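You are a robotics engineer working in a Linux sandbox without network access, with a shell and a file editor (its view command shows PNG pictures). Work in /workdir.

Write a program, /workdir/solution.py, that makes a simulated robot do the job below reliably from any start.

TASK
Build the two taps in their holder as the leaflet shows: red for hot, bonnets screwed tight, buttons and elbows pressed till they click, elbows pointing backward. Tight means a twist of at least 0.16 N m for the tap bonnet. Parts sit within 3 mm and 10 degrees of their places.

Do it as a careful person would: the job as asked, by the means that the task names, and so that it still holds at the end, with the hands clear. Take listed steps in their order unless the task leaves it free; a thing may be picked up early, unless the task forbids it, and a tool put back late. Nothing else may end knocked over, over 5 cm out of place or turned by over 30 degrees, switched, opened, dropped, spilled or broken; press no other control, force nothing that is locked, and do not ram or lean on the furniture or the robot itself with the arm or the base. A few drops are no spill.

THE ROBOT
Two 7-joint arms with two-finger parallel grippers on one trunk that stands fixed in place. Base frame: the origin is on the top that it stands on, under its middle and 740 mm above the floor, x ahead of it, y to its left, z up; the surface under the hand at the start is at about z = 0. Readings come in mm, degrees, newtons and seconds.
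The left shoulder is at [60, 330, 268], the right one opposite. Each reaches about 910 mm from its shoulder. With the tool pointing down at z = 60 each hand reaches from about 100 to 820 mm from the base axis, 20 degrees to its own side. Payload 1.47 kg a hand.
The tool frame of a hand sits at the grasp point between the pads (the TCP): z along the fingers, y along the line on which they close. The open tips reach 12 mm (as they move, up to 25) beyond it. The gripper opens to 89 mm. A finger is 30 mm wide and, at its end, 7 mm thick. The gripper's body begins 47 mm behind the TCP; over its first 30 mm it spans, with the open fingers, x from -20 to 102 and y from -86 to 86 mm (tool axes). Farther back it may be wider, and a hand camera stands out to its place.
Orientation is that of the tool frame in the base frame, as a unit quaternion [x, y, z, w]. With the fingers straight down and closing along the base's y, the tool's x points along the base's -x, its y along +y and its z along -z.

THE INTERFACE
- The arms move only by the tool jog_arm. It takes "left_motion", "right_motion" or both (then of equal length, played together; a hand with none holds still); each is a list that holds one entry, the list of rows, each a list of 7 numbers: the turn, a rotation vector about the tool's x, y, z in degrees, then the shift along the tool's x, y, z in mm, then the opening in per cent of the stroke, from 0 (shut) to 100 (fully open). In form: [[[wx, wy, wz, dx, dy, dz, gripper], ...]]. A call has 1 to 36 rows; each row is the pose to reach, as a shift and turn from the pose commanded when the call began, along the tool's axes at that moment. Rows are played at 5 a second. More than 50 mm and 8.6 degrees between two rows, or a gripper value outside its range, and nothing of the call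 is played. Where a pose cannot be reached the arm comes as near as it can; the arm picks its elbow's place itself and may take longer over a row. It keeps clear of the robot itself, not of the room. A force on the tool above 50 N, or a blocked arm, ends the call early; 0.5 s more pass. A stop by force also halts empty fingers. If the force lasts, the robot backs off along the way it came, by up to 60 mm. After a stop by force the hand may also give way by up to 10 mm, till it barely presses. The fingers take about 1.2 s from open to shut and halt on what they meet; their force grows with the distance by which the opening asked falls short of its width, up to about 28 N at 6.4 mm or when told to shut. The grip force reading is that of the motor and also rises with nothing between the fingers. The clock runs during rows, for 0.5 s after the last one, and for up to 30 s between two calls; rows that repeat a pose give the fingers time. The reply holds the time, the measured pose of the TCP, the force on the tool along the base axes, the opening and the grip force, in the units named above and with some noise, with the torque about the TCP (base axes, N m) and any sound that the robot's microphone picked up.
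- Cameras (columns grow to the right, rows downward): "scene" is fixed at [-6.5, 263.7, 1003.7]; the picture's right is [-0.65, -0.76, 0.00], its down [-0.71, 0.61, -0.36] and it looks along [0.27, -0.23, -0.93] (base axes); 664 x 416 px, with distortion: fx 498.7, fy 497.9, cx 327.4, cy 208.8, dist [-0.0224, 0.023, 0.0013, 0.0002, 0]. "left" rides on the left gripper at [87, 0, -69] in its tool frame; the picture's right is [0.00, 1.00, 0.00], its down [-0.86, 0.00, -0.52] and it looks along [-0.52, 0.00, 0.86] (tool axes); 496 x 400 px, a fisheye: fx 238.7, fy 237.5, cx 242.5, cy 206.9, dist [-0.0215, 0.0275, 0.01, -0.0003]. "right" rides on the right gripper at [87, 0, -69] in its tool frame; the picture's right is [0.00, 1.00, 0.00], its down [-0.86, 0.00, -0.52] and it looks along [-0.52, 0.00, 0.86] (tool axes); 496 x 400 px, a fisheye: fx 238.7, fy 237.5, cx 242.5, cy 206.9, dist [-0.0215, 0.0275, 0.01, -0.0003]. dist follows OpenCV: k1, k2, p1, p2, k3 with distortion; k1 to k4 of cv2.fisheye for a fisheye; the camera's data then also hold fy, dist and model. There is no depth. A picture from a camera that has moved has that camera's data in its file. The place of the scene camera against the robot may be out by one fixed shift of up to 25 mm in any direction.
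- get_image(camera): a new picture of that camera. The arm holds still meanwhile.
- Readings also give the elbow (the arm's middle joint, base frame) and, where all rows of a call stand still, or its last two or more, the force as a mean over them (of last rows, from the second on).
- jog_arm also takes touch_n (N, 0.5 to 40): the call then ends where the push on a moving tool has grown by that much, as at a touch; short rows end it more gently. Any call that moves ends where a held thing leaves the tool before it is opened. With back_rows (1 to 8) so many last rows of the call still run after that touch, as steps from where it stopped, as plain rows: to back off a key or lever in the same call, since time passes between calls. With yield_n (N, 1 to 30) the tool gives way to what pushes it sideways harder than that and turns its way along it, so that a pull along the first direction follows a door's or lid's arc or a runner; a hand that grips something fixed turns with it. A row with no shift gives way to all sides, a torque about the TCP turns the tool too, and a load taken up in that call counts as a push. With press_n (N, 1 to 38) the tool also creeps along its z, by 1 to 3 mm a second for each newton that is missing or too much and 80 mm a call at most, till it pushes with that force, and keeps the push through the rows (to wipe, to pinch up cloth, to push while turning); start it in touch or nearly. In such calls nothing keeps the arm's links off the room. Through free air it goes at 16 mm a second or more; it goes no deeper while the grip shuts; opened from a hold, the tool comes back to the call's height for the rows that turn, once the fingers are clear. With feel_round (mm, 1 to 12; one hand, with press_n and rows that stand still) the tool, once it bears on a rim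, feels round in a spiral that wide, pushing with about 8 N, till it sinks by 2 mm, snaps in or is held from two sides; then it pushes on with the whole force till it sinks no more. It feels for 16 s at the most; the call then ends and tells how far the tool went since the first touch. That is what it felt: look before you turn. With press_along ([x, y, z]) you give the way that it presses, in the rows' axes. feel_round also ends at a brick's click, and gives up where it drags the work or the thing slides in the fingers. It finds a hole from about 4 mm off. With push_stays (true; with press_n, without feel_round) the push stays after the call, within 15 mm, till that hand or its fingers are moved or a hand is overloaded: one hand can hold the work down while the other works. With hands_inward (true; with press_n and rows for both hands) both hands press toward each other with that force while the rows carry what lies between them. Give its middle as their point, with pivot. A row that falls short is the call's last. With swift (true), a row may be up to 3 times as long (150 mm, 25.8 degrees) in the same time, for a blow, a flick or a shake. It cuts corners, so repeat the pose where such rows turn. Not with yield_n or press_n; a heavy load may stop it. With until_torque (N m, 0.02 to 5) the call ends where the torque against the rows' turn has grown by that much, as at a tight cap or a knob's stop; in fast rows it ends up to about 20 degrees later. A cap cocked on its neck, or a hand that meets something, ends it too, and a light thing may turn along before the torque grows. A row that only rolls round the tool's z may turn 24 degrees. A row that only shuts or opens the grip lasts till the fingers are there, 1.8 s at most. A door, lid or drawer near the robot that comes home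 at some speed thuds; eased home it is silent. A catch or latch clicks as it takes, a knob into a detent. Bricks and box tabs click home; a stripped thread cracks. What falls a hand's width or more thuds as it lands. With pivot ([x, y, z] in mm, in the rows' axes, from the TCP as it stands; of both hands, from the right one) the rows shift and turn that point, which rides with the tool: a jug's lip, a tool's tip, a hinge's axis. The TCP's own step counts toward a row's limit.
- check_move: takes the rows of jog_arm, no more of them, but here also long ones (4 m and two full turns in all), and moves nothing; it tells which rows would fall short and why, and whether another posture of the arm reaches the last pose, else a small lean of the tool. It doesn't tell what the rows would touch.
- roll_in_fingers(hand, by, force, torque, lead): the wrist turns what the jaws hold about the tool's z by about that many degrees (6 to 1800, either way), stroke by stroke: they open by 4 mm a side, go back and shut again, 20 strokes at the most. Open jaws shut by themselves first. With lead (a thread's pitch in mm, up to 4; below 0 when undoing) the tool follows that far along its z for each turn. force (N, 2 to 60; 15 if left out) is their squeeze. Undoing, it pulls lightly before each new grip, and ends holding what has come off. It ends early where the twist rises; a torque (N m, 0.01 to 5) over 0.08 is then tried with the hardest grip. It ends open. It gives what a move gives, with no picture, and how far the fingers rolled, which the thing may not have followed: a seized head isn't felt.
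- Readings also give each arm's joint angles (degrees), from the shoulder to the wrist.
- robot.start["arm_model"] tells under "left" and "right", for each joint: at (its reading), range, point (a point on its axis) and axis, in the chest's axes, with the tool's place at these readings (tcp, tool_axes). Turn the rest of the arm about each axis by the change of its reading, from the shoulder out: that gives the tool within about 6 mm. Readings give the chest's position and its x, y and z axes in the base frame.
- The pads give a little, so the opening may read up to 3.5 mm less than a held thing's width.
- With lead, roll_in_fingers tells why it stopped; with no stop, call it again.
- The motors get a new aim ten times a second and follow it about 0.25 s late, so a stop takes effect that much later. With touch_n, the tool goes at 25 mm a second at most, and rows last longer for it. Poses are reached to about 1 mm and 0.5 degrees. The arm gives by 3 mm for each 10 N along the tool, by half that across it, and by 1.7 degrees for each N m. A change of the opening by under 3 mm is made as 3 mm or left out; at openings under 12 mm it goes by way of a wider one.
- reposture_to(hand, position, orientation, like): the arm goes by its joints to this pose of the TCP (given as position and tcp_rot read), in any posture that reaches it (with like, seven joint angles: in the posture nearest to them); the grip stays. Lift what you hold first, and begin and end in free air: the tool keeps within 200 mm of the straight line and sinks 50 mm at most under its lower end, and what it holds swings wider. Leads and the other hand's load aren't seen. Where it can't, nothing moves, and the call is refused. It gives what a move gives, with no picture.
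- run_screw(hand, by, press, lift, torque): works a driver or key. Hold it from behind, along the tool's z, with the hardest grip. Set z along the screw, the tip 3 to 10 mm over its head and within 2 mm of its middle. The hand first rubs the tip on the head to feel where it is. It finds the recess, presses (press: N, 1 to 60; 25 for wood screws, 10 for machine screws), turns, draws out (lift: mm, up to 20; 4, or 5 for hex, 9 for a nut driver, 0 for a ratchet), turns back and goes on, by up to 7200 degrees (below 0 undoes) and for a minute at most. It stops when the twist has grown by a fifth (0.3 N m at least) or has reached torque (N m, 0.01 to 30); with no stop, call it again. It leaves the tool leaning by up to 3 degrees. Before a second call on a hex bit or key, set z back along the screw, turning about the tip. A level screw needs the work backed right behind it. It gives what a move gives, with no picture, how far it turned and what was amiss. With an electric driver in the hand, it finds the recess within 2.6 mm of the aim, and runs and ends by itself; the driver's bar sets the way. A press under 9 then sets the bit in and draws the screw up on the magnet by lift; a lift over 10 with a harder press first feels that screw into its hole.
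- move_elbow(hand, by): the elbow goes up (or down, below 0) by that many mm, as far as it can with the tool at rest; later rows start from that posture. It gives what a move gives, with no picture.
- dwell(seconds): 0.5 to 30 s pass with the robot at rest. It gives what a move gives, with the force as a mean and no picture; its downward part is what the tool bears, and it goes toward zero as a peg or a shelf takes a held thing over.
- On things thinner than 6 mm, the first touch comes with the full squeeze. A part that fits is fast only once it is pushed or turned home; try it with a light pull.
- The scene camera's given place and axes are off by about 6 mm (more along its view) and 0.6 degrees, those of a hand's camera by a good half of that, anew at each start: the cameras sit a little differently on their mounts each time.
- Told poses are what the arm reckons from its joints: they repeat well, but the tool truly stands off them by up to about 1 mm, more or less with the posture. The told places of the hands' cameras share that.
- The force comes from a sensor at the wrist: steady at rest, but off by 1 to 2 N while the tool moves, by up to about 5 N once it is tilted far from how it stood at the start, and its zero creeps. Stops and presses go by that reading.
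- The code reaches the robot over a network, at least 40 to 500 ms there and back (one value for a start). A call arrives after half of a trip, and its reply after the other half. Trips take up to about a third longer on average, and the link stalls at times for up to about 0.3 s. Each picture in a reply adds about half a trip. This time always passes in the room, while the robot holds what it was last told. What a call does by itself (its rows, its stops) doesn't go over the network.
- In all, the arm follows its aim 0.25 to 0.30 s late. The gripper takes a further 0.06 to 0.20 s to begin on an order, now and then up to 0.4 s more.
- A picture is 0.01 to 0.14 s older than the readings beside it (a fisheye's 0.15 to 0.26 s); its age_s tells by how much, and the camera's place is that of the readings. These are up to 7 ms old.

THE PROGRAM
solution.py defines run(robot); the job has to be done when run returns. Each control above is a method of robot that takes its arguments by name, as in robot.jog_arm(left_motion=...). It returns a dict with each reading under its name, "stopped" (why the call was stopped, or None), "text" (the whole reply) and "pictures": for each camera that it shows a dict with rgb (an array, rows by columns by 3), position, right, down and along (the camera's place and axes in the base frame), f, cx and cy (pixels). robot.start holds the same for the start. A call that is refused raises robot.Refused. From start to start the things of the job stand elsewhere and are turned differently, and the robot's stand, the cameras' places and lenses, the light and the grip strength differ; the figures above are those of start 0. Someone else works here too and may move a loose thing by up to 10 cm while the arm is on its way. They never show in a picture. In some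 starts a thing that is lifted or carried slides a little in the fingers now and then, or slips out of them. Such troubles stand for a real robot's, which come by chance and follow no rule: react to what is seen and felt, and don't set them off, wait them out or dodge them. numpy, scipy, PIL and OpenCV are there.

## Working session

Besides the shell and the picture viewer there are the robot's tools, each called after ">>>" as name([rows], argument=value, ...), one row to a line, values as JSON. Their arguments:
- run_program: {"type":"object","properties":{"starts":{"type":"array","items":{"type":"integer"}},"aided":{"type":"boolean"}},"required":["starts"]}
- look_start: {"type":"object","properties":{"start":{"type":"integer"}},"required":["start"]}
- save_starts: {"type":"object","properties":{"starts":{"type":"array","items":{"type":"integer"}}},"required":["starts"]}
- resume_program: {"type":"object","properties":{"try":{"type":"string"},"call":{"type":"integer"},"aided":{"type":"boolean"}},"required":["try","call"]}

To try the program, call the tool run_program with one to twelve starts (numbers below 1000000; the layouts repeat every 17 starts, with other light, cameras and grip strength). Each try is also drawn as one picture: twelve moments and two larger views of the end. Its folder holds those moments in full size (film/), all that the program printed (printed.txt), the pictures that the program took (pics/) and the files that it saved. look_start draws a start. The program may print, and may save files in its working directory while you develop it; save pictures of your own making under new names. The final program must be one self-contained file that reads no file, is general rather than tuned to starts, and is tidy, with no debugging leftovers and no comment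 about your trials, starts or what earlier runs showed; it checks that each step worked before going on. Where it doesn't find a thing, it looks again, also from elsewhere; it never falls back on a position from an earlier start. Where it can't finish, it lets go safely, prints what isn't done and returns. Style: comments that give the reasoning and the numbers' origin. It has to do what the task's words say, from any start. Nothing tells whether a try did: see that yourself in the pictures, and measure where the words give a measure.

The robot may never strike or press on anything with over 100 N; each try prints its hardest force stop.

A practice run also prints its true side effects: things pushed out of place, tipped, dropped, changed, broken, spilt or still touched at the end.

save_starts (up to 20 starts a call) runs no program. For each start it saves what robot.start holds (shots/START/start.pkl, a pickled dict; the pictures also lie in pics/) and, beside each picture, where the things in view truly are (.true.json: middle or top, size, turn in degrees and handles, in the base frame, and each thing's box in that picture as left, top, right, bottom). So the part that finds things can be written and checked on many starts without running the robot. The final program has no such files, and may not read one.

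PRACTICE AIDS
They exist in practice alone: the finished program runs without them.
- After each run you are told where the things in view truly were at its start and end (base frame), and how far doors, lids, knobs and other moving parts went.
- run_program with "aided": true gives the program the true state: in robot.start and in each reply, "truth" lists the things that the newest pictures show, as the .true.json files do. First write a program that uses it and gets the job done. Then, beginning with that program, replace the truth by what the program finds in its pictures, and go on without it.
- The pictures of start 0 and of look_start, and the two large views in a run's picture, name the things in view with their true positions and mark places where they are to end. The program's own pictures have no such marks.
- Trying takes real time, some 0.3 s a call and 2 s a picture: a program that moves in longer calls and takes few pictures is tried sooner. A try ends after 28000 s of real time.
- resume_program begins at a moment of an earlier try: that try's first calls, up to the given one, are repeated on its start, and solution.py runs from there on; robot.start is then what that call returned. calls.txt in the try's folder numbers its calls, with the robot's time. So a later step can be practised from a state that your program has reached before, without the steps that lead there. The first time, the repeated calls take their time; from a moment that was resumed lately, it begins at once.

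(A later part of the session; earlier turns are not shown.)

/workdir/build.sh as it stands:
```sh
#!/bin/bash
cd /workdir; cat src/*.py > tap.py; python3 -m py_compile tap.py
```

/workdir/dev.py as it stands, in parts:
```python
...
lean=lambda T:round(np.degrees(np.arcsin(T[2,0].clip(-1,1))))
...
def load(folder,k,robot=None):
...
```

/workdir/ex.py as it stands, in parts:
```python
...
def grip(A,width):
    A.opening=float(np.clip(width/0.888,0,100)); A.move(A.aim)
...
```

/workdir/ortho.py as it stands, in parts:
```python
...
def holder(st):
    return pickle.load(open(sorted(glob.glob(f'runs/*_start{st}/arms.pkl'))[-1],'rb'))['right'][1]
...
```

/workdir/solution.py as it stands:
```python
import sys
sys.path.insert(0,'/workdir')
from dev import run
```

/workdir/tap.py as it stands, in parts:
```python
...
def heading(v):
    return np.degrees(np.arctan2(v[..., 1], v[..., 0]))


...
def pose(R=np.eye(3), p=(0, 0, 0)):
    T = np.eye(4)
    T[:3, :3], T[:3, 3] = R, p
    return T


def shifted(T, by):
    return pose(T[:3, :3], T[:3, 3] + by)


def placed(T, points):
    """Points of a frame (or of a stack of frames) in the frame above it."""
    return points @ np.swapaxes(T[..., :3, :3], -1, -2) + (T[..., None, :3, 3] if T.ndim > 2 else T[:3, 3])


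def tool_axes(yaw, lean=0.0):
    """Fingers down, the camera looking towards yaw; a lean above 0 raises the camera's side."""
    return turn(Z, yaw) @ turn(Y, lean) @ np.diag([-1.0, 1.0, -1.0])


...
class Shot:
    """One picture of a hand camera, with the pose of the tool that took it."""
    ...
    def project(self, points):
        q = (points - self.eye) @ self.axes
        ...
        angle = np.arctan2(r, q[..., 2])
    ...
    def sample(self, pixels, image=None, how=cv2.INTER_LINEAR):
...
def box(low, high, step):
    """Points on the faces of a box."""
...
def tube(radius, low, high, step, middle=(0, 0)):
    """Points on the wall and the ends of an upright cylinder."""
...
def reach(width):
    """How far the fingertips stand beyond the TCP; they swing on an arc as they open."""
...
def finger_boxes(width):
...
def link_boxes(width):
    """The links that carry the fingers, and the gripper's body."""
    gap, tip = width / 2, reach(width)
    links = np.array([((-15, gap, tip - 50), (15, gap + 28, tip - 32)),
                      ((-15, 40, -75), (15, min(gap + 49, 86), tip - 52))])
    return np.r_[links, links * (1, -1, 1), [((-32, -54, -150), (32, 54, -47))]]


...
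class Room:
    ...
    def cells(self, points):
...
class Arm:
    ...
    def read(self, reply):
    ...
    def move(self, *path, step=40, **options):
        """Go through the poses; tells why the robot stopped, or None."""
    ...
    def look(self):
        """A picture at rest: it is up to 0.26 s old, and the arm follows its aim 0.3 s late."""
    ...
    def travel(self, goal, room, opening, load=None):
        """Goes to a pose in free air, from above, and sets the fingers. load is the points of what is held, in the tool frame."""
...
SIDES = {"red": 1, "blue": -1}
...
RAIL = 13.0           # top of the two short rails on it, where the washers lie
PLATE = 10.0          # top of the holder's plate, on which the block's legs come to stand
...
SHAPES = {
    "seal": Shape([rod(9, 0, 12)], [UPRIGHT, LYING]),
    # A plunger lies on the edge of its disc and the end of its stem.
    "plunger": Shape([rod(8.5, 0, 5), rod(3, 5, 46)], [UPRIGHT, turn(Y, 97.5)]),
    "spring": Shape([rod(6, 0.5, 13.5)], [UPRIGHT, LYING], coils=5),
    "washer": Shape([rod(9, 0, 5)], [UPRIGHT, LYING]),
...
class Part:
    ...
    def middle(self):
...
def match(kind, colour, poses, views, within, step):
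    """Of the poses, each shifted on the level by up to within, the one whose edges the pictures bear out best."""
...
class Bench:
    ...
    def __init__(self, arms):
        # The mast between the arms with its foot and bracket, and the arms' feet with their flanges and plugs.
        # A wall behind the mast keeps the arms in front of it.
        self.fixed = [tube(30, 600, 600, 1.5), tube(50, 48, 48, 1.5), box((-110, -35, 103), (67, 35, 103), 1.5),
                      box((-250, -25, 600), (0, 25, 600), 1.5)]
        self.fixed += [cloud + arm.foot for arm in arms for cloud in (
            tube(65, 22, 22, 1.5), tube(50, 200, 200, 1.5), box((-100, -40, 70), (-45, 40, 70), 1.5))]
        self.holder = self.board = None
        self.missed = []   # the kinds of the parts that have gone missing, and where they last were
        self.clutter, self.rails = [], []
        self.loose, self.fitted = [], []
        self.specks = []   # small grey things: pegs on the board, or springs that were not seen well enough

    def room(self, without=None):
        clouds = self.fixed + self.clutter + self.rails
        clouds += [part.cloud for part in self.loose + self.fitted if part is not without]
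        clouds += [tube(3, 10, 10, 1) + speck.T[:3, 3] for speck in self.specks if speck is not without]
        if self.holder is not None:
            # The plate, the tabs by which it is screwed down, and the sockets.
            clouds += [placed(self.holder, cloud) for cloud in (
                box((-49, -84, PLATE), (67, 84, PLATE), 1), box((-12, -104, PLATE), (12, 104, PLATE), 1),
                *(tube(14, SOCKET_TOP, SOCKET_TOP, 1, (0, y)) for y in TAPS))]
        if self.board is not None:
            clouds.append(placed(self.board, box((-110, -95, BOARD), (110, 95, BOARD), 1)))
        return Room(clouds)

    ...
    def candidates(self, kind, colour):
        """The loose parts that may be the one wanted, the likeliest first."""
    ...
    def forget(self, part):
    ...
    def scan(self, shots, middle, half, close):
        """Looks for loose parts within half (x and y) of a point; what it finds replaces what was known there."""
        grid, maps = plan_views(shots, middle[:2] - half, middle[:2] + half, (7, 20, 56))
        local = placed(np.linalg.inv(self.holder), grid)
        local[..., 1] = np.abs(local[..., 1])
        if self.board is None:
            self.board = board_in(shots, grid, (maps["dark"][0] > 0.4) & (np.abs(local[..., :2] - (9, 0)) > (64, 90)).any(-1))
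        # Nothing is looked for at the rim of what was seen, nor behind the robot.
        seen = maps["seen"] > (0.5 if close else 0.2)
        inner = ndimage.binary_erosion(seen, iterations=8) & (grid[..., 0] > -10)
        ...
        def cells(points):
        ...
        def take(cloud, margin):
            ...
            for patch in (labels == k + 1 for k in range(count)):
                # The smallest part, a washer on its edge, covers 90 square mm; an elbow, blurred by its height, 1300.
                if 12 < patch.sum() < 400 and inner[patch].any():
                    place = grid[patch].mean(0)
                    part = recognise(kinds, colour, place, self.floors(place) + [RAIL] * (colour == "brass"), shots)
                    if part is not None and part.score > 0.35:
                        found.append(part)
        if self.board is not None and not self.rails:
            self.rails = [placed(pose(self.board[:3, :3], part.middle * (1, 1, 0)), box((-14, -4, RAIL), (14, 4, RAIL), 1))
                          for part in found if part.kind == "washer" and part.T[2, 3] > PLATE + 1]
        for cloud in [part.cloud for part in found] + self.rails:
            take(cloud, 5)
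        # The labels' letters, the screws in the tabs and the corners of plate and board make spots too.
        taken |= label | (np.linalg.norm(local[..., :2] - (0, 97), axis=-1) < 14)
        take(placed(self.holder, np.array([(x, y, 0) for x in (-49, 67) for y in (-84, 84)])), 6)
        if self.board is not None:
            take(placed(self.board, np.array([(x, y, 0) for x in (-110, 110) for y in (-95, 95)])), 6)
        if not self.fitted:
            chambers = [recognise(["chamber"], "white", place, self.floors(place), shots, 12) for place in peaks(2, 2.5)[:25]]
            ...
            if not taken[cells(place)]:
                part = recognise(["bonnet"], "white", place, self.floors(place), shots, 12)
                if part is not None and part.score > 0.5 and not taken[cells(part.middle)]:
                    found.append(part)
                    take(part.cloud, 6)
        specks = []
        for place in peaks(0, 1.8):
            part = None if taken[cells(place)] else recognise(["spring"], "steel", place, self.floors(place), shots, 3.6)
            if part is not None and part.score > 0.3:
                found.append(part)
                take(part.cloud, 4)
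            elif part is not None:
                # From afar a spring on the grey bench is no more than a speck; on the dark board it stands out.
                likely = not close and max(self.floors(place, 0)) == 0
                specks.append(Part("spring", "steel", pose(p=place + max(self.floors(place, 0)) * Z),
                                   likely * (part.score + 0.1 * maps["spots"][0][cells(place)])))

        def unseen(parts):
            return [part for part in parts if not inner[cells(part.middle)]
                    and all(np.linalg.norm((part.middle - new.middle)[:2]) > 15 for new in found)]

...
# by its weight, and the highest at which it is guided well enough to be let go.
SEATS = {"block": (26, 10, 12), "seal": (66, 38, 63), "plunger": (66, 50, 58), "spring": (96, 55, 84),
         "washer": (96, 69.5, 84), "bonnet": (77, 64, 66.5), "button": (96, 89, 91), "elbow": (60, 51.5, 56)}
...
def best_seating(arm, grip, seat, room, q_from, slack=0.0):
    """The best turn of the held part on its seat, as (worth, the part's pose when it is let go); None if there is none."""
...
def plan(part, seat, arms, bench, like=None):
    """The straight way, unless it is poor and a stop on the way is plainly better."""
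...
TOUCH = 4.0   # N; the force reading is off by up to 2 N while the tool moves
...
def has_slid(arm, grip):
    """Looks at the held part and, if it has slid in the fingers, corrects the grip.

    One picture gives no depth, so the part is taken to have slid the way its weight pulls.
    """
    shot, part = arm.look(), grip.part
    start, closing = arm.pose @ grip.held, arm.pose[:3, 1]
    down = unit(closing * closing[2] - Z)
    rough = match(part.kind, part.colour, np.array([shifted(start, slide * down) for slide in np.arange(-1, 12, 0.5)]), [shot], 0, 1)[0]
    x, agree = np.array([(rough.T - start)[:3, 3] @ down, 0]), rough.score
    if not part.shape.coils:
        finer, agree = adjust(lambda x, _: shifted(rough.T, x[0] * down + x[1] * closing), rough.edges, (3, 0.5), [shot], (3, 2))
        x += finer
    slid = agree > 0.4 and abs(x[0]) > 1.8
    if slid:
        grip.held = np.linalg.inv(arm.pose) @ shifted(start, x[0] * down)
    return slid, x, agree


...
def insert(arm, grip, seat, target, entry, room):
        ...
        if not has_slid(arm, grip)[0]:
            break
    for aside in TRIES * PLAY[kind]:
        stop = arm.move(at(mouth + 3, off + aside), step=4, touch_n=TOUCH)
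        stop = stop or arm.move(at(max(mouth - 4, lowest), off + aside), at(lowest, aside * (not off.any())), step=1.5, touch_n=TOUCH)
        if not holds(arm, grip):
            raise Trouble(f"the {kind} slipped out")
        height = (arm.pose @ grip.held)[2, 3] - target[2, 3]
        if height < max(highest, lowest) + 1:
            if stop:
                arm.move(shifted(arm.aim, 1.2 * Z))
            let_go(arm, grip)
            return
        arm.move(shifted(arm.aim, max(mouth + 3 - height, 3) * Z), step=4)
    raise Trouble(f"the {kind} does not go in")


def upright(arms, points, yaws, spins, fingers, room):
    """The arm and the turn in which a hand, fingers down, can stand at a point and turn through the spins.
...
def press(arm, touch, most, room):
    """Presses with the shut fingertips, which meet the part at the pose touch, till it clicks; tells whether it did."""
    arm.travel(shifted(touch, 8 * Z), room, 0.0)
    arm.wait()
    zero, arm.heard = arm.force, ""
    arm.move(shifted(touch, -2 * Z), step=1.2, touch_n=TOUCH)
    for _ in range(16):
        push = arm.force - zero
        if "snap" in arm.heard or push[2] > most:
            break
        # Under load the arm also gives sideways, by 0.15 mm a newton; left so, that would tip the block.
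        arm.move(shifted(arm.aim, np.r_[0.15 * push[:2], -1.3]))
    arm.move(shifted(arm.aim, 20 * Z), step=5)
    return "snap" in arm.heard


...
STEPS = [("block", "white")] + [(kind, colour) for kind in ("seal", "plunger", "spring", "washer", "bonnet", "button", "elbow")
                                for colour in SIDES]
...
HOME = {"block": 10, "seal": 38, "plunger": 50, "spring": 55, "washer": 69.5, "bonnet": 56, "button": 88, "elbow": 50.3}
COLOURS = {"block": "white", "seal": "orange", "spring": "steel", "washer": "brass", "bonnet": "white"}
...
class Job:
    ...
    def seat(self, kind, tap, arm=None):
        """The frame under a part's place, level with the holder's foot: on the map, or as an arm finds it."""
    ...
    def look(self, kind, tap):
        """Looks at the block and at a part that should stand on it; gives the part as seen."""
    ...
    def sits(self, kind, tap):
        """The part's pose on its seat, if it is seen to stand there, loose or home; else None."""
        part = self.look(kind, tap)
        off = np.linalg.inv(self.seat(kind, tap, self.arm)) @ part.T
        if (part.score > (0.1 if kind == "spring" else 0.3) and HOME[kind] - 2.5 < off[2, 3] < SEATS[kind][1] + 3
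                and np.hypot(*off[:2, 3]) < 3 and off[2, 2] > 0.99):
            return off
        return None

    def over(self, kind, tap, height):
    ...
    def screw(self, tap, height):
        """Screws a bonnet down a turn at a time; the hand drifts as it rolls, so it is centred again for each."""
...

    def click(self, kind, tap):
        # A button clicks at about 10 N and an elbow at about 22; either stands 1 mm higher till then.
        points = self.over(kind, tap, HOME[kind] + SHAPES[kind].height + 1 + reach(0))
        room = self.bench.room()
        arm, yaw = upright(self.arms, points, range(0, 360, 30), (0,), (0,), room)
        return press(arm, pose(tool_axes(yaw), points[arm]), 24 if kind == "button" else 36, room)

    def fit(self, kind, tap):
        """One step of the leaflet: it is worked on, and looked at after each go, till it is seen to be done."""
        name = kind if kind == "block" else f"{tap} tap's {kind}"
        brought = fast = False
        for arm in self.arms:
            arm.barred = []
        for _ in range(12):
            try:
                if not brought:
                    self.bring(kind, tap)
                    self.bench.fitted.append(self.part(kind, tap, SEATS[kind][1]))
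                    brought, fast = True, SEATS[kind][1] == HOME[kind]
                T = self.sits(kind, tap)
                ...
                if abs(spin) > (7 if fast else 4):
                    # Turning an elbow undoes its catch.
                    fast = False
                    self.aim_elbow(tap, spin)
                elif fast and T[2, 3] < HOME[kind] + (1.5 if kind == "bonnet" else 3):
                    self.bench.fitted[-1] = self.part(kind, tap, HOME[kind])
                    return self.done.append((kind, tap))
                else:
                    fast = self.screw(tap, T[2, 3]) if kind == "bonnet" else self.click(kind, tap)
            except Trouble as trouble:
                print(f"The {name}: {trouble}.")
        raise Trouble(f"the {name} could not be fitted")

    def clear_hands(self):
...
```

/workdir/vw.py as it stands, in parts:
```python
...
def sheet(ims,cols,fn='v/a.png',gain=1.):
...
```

View /workdir/v/a.png

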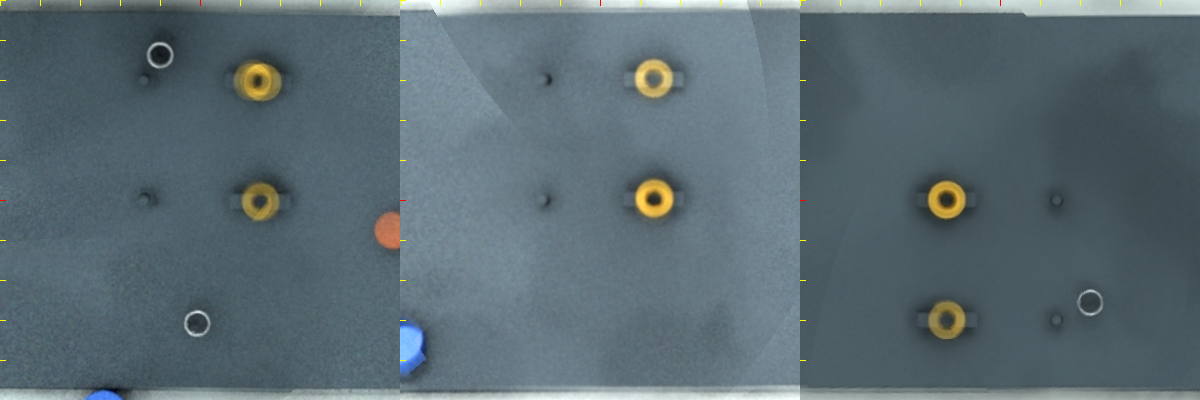

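```bash
cd /workdir && cat > d.py <<'E'
import pickle,vw
from tap import *
D=pickle.load(open('runs/007_start2/shots2.pkl','rb'))
print(len(D),[type(x) for x in D[0]] if not isinstance(D[0],dict) else D[0].keys())
for d in D: print([x if not isinstance(x,dict) else 'pic' for x in d][:2],[np.round(x,1) for x in d[3:] if not isinstance(x,dict)][:1])
E
python3 d.py | cut -c1-200 | head -20; grep -n "shots2" -B25 -A3 runs/007_start2/solution.py | tail -45
```

```text
5 [<class 'dict'>, <class 'numpy.ndarray'>, <class 'numpy.ndarray'>, <class 'float'>, <class 'list'>]
['pic', array([ 298.9, -119.3,  229.1])] [np.float64(36.0)]
['pic', array([ 299.7, -120. ,  229.9])] [np.float64(36.0)]
['pic', array([ 300.2, -119.7,  230.1])] [np.float64(88.7)]
['pic', array([ 299.5, -120.1,  230.4])] [np.float64(13.3)]
['pic', array([ 300.5, -119.6,  229.3])] [np.float64(13.3)]
22-        p=c-ray*dist-R@CAM
23-        A.go([A.p[0],A.p[1],max(A.p[2],130)],g=g)
24-        if rep(A,[p[0],p[1],max(p[2],130)],R) is None: return
25-        A.go(p,R)
26-        A.take(robot.dwell(seconds=0.5))
27-        r=robot.get_image(camera=A.side); shots.append((name,A.side,r['pictures'][A.side],A.p,A.R,c,yaw,tilt))
28-    H=np.array([300,36,20.])
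29-    for yaw in (0,60,120,180,240,290): view(L,'holder',H,yaw,0,150,10)
30-    for yaw in (0,90,180,270): view(L,'holder',H,yaw,0,170,38)
31-    view(L,'holder',H,0,20,150,20); view(L,'holder',H,90,-20,150,20); view(L,'holder',H,-20,-25,160,38)
32-    L.go([L.p[0],L.p[1],200]);rep(L,[300,400,300],down(90))
33-    for yaw in (0,-90,-180,-270): view(Rr,'holder',H,yaw,0,150,10)
34-    for yaw in (0,-90): view(Rr,'holder',H,yaw,0,170,38)
35-    view(Rr,'holder',H,-90,-20,150,20)
36-    c=np.array([176,-136,28.])
37-    for yaw in (18,-72,-162,-252): view(Rr,'block',c,yaw,0,160,10)
38-    for yaw in (18,-162,-252): view(Rr,'block',c,yaw,0,160,38)
39-    for yaw in (-162,-252): view(Rr,'block',c,yaw,-25,160,40)
40-    c=np.array([397,-197,12.]); view(Rr,'bonnet',c,-90,0,105,0); view(Rr,'bonnet',c,-90,0,135,42); view(Rr,'bonnet',c,-60,-22,145,42)
41-    c=np.array([316,-160,10.]); view(Rr,'elbow',c,-107,0,100,0)
42-    for yaw in (-17,-107,-197): view(Rr,'elbow',c,yaw,0,135,42)
43-    for yaw in (-17,-107): view(Rr,'elbow',c,yaw,-22,145,42)
44-    for g in (100,40,20,0): view(Rr,'fingers',np.array([330,-300,0.]),-90,0,200,30,g)
45-    pickle.dump(shots,open('shots.pkl','wb'))
46-    # the right hand seen by the left one
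47:    shots2=[]
48-    rep(Rr,[300,-100,200],down(0))
49-    Rr.go([300,-100,200],down(0),g=40)
50-    R=Rot.from_euler('z',-90,degrees=True).as_matrix()@Rot.from_euler('y',-50,degrees=True).as_matrix()@down(0)
51-    rep(L,[300,60,230],R)
52-    for yaw,g in ((0,40),(-90,40),(-90,100),(-90,15),(-180,15)):
53-        rep(Rr,[300,-120,230],down(yaw)); Rr.go([300,-120,230],down(yaw),g=g); r=Rr.take(robot.dwell(seconds=1.5))
54:        shots2.append((robot.get_image(camera='left')['pictures']['left'],Rr.p,Rr.R,r['right_grip_width'],r['right_joint angles']))
55:    pickle.dump(shots2,open('shots2.pkl','wb'))
```

```bash
cd /workdir && cat > d.py <<'E'
import pickle,vw
from tap import *
D=pickle.load(open('runs/007_start2/shots2.pkl','rb')); m=pickle.load(open('mount2.pkl','rb'))
ims=[]
for k in (1,3,2):
    pic,p,R,w,_=D[k]
    class A: pass
    A.side='left'; A.pose=np.eye(4); A.width=88.8; A.mount=np.r_[m['left'][:6],0]; A.cast=None
    s=Shot(pic,A); T=pose(R,p); e=placed(np.linalg.inv(T),s.eye); print(e)
    y=np.arange(-95,95,0.4); z=np.arange(-110,40,0.4)
    P=np.stack([np.full((len(z),len(y)),12*np.sign(e[0])),*np.meshgrid(y,z)],-1)
    im=np.ascontiguousarray(255*(s.sample(s.project(placed(T,P)),how=cv2.INTER_CUBIC)/200).clip(0,1)**0.55)
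    for lo,hi in (*finger_boxes(w),*link_boxes(w)):
        if lo[1]>0 or abs(lo[1])==54: cv2.rectangle(im,(int((lo[1]+95)/.4),int((lo[2]+110)/.4)),(int((hi[1]+95)/.4),int((hi[2]+110)/.4)),(0,255,0),1)
    for v in range(-100,40,10): im[int((v+110)/.4),:8]=(255,0,0)
    for v in range(-90,91,10): im[-8:,int((v+95)/.4)]=(255,0,0)
    ims.append(im)
vw.sheet(ims,3)
E
python3 d.py
```

```text
[ 2.86242917e+02 -6.61896304e-03  1.88112365e+01]
[2.86394986e+02 1.92839829e-01 1.85025534e+01]
[2.86020654e+02 7.83266247e-02 1.77975824e+01]
```

View /workdir/v/a.png

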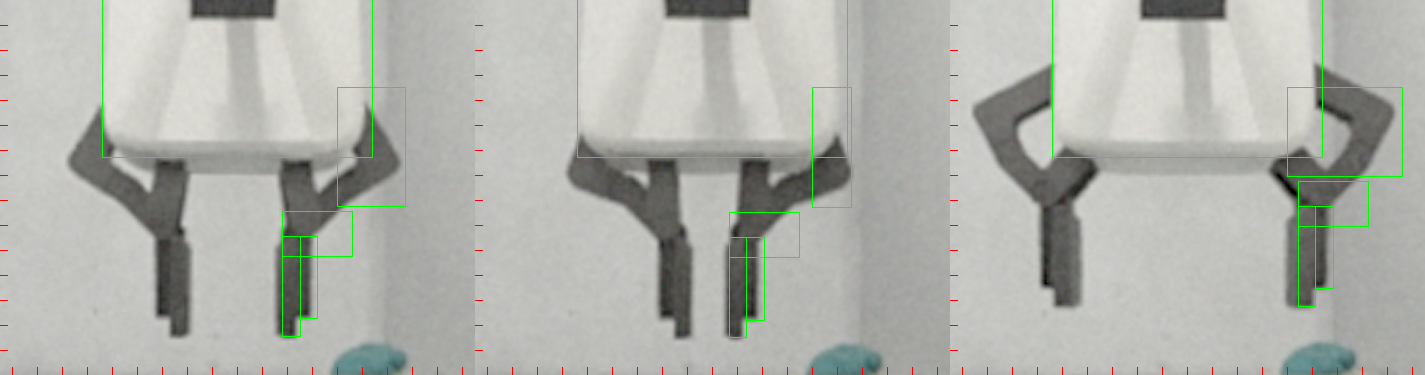

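```bash
cd /workdir && python3 - <<'E'
def sub(f,*pairs):
    s=open(f).read()
    for a,b in pairs:
        assert s.count(a)==1,(f,a,s.count(a))
        s=s.replace(a,b)
    open(f,'w').write(s)
open('ed.py','w').write('''def sub(f,*pairs):
    f='/workdir/src/'+f if not f.startswith('/') else f
    s=open(f).read()
    for a,b in pairs:
        assert s.count(a)==1,(f,a,s.count(a))
        s=s.replace(a,b)
    open(f,'w').write(s)
def cut(f,a,b,new):
    f='/workdir/src/'+f; s=open(f).read(); i=s.index(a); j=s.index(b,i) if b else len(s)
    open(f,'w').write(s[:i]+new+s[j:])
''')
from ed import *
sub('25_hand.py',('''    links = np.array([((-15, gap, tip - 50), (15, gap + 28, tip - 32)),
''','''    links = np.array([((-15, gap, tip - 55), (15, gap + 23, tip - 39)), ((-15, gap + 20, tip - 65), (15, gap + 36, tip - 45)),
'''))
sub('60_finding.py',('''            self.rails = [placed(pose(self.board[:3, :3], part.middle * (1, 1, 0)), box((-14, -4, RAIL), (14, 4, RAIL), 1))
                          for part in found if part.kind == "washer" and part.T[2, 3] > PLATE + 1]
''','''            # Rails and pegs are as dark as the board. A rail lies under each washer, a peg 55 mm from it across the board's middle.
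            for part in found:
                if part.kind == "washer" and part.T[2, 3] > PLATE + 1:
                    x, y, _ = placed(np.linalg.inv(self.board), part.middle)
                    self.rails += [placed(self.board, cloud) for cloud in (
                        box((x - 15, y - 4, RAIL), (x + 15, y + 4, RAIL), 1), tube(3.5, 15, 15, 1, (x - 55 * np.sign(x), y)))]
'''))
sub('65_grasp.py',('"seal": (66, 38, 63)','"seal": (66, 38, 61.5)'))
sub('75_handling.py',('''        if height < max(highest, lowest) + 1:
''','''        if not stop or height < highest + 1:
'''),
('''    rough = match(part.kind, part.colour, np.array([shifted(start, slide * down) for slide in np.arange(-1, 12, 0.5)]), [shot], 0, 1)[0]
''','''    still, slid = (match(part.kind, part.colour, np.array([shifted(start, slide * down) for slide in slides]), [shot], 0, 1)[0]
                   for slides in (np.arange(-2, 2.1, 0.5), np.arange(2, 12, 0.5)))
    rough = slid if slid.score > still.score + 0.1 else still
'''),
('''    slid = agree > 0.4 and abs(x[0]) > 1.8
    if slid:
        grip.held = np.linalg.inv(arm.pose) @ shifted(start, x[0] * down)
    return slid, x, agree
''','''    slid = agree > 0.4 and x[0] > 1.8
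    if slid:
        grip.held = np.linalg.inv(arm.pose) @ shifted(start, x[0] * down)
    return slid, x, agree
'''),
('''    arm.travel(shifted(touch, 8 * Z), room, 0.0)
''','''    arm.travel(shifted(touch, 15 * Z), room, 0.0)
'''),
('''    arm.move(shifted(touch, -2 * Z), step=1.2, touch_n=TOUCH)
''','''    arm.move(shifted(touch, -2 * Z), step=1.5, touch_n=TOUCH)
'''))
cut('80_job.py','    def click(','    def fit(','''    def push(self, kind, tap, top, most):
        """Presses on a part, whose top stands at a height, with no more than a force; tells whether it clicked."""
        points, room = self.over(kind, tap, top + reach(0)), self.bench.room()
        arm, yaw = upright(self.arms, points, range(0, 360, 30), (0,), (0,), room)
        return press(arm, pose(tool_axes(yaw), points[arm]), most, room)

''')
sub('80_job.py',('''        part = self.look(kind, tap)
        off =''','''        part = self.look(kind, tap)
        if kind == "seal" and part.score < 0:
            # It has jammed askew in the mouth, where flat fingertips set it straight.
            self.push(kind, tap, SEATS[kind][0], 6)
            part = self.look(kind, tap)
        off ='''),
('''                else:
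                    fast = self.screw(tap, T[2, 3]) if kind == "bonnet" else self.click(kind, tap)
            except Trouble as trouble:
                print(f"The {name}: {trouble}.")
''','''                elif kind == "bonnet":
                    fast = self.screw(tap, T[2, 3])
                else:
                    # A button clicks at about 10 N and an elbow at about 22; either stands 1 mm higher till then.
                    fast = self.push(kind, tap, HOME[kind] + SHAPES[kind].height + 1, 24 if kind == "button" else 36)
            except Trouble as trouble:
                print(f"The {name}: {trouble}.")
                troubles.append(str(trouble))
                if troubles.count(troubles[-1]) > 4:
                    break
'''),
('''        brought = fast = False
''','''        brought, fast, troubles = False, False, []
'''))
E
./build.sh
cat > d.py <<'E'
import dev,tap
from tap import *
for f in ('runs/029_start110','runs/029_start132','runs/029_start107'):
    n,job=dev.load(f,13); B=job.bench
    for col in SIDES:
        p=B.candidates('elbow',col)[0]; seat=job.seat('elbow',col); P=plan(p,seat,job.arms,B); room=B.room(without=p)
        if P.stop is None:
            S=best_seating(P.arm,P.grip,seat,room,P.arm.q); print(f[-3:],col,P.arm.side,round(P.worth,1),'spin',heading((np.linalg.inv(seat)@S[1])[:3,0]).round(),'z',S[1][2,3].round(1),'lean',dev.lean(P.grip.pick))
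        else: print('relay',P.worth)
        B.forget(p); B.fitted.append(job.part('elbow',col,51.5)); room=B.room(); out=[]
        for spin in range(-180,181,30):
            spins=np.linspace(0,spin,int(abs(spin)/20)+2); pts=job.over('elbow',col,71+reach(18)); nz=heading(B.holder[:3,0])-spin
            try: a,y=upright(job.arms,pts,(nz,nz+180),spins,(18,28),room); out.append(a.side[0])
            except Trouble: out.append('-')
        print('   ',''.join(out))
E
python3 d.py
```

```text
110 red left 6.5 spin 90.0 z 51.5 lean 60
    rrrrrrrrrrrrrTraceback (most recent call last):
  File "/workdir/d.py", line 6, in <module>
    p=B.candidates('elbow',col)[0]; seat=job.seat('elbow',col); P=plan(p,seat,job.arms,B); room=B.room(without=p)
      ~~~~~~~~~~~~~~~~~~~~~~~~~^^^
IndexError: list index out of range
```

```bash
cd /workdir && cat > d.py <<'E'
import dev,tap,glob
from tap import *
for f in sorted(glob.glob('runs/029_start*')):
    prev=None
    for k in range(len(glob.glob(f+'/state*.pkl'))):
        n,job=dev.load(f,k); B=job.bench
        want=sorted((a,COLOURS.get(a,b)) for a,b in STEPS[k:]); have=sorted((p.kind,p.colour) for p in B.loose)
        miss=list(want); extra=[]
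        for p in B.loose:
            if (p.kind,p.colour) in miss: miss.remove((p.kind,p.colour))
            else: extra.append((p.kind,p.colour,p.middle.round(),round(float(p.score),2)))
        if str((miss,extra))!=prev: print(f[-3:],k,'missing',miss,'extra',extra)
        prev=str((miss,extra))
E
python3 d.py
```

```text
107 0 missing [] extra []
107 2 missing [('bonnet', 'white')] extra []
107 11 missing [] extra []
110 0 missing [] extra []
110 11 missing [('elbow', 'blue')] extra [('button', 'blue', array([ 332., -261.,   12.]), 0.42)]
126 0 missing [('spring', 'steel')] extra []
126 7 missing [] extra []
128 0 missing [('spring', 'steel'), ('spring', 'steel')] extra []
132 0 missing [] extra []
132 9 missing [] extra [('spring', 'steel', array([321., 186.,  12.]), 0.3)]
135 0 missing [('spring', 'steel')] extra []
135 7 missing [] extra []
```

```bash
cd /workdir && python3 - <<'E'
from ed import *
sub('60_finding.py',('''                    self.rails += [placed(self.board, cloud) for cloud in (
                        box((x - 15, y - 4, RAIL), (x + 15, y + 4, RAIL), 1), tube(3.5, 15, 15, 1, (x - 55 * np.sign(x), y)))]
''','''                    self.rails.append(placed(self.board, box((x - 15, y - 4, RAIL), (x + 15, y + 4, RAIL), 1)))
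                    self.pegs.append(placed(self.board, tube(3.5, 15, 15, 1, (x - 55 * np.sign(x), y))))
'''),
("self.clutter, self.rails = [], []","self.clutter, self.rails, self.pegs = [], [], []"),
("clouds = self.fixed + self.clutter + self.rails\n","clouds = self.fixed + self.clutter + self.rails + self.pegs\n"),
("# small grey things: pegs on the board, or springs that were not seen well enough","# small grey things, which may be springs that were not seen well enough"),
('''            if part is not None and part.score > 0.3:
                found.append(part)
                take(part.cloud, 4)
''','''            on_peg = any(np.linalg.norm((peg.mean(0) - place)[:2]) < 6 for peg in self.pegs)
            if part is not None and part.score > (0.5 if on_peg else 0.3):
                found.append(part)
                take(part.cloud, 4)
'''),
('''        """Looks for loose parts within half (x and y) of a point; what it finds replaces what was known there."""''',
'''        """Looks for loose parts within half (x and y) of a point, and takes down what it finds."""'''))
cut('60_finding.py','        def unseen(parts):',None,'''        def same_place(a, b):
            return np.linalg.norm((a.middle - b.middle)[:2]) < 12

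        # Close pictures show their middle well. Elsewhere they are no better than those before, and a miss proves nothing.
        known = [part for part in self.loose if not close or np.linalg.norm((part.middle - middle)[:2]) > 45]
        found = [new for new in found if not any(same_place(old, new) and old.kind != new.kind and old.score > new.score for old in known)]
        self.loose = [old for old in known if not any(same_place(old, new) for new in found)] + found
        self.specks = [speck for speck in [old for old in self.specks if not inner[cells(old.middle)]] + specks
                       if not any(same_place(speck, part) for part in self.loose)]
''')
E
./build.sh
cat > d.py <<'E'
import dev,tap
from tap import *
for f in ('runs/029_start126','runs/029_start132','runs/029_start107','runs/029_start135'):
    n,job=dev.load(f,13); B=job.bench
    for col in SIDES:
        p=B.candidates('elbow',col)[0]; seat=job.seat('elbow',col); P=plan(p,seat,job.arms,B); room=B.room(without=p)
        if P.stop is None:
            S=best_seating(P.arm,P.grip,seat,room,P.arm.q); print(f[-3:],col,P.arm.side,round(P.worth,1),'spin',heading((np.linalg.inv(seat)@S[1])[:3,0]).round(),'z',S[1][2,3].round(1),'lean',dev.lean(P.grip.pick))
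        else: print('relay',P.worth)
        B.forget(p); B.fitted.append(job.part('elbow',col,51.5)); room=B.room(); out=[]
        for spin in range(-180,181,30):
            spins=np.linspace(0,spin,int(abs(spin)/20)+2); pts=job.over('elbow',col,71+reach(18)); nz=heading(B.holder[:3,0])-spin
            try: a,y=upright(job.arms,pts,(nz,nz+180),spins,(18,28),room); out.append(a.side[0])
            except Trouble: out.append('-')
        print('   ',''.join(out))
E
python3 d.py
```

```text
126 red left 6.2 spin 135.0 z 51.5 lean 40
    rrrrrrrrrrrrr
126 blue right 5.9 spin 45.0 z 51.5 lean 60
    rrrrrrrrrrrrr
132 red right 6.4 spin 165.0 z 52.0 lean 50
    lllllllllllll
132 blue right 6.6 spin 105.0 z 52.0 lean 60
    lllllllllllll
107 red right 5.9 spin 165.0 z 51.5 lean 50
    lllllllllllll
relay 6.659054900908485
    lllllllllllll
135 red right 5.9 spin 165.0 z 51.4 lean 50
    lllllllllllll
135 blue right 6.5 spin 75.0 z 51.4 lean 50
    lllllllllllll
```

```bash
cd /workdir && ls && wc -l src/*.py && cat build.sh sol_dev.py
```

```text
__pycache__
ba.py
body.py
build.sh
cam0.py
d.py
dev.py
ed.py
ex.py
fit0.py
geo.py
kin0.py
lib0.py
mount2.pkl
old.py
ortho.py
pics
runs
shots
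sol_dev.py
solution.py
src
src_bak1
src_bak2
start0
survey_dev.py
t1.py
t2.py
t3.py
t4.py
t5.py
t6.py
t7.py
t8.py
tab.py
tap.py
v
vw.py
    65 src/10_base.py
   196 src/20_camera.py
    93 src/25_hand.py
   317 src/30_arm.py
   107 src/40_parts.py
    69 src/50_holder.py
    86 src/55_clutter.py
   330 src/60_finding.py
   240 src/65_grasp.py
   146 src/70_survey.py
   150 src/75_handling.py
   218 src/80_job.py
  2017 total
#!/bin/bash
cd /workdir; cat src/*.py > tap.py; python3 -m py_compile tap.py
import sys
sys.path.insert(0,'/workdir')
from dev import run
```

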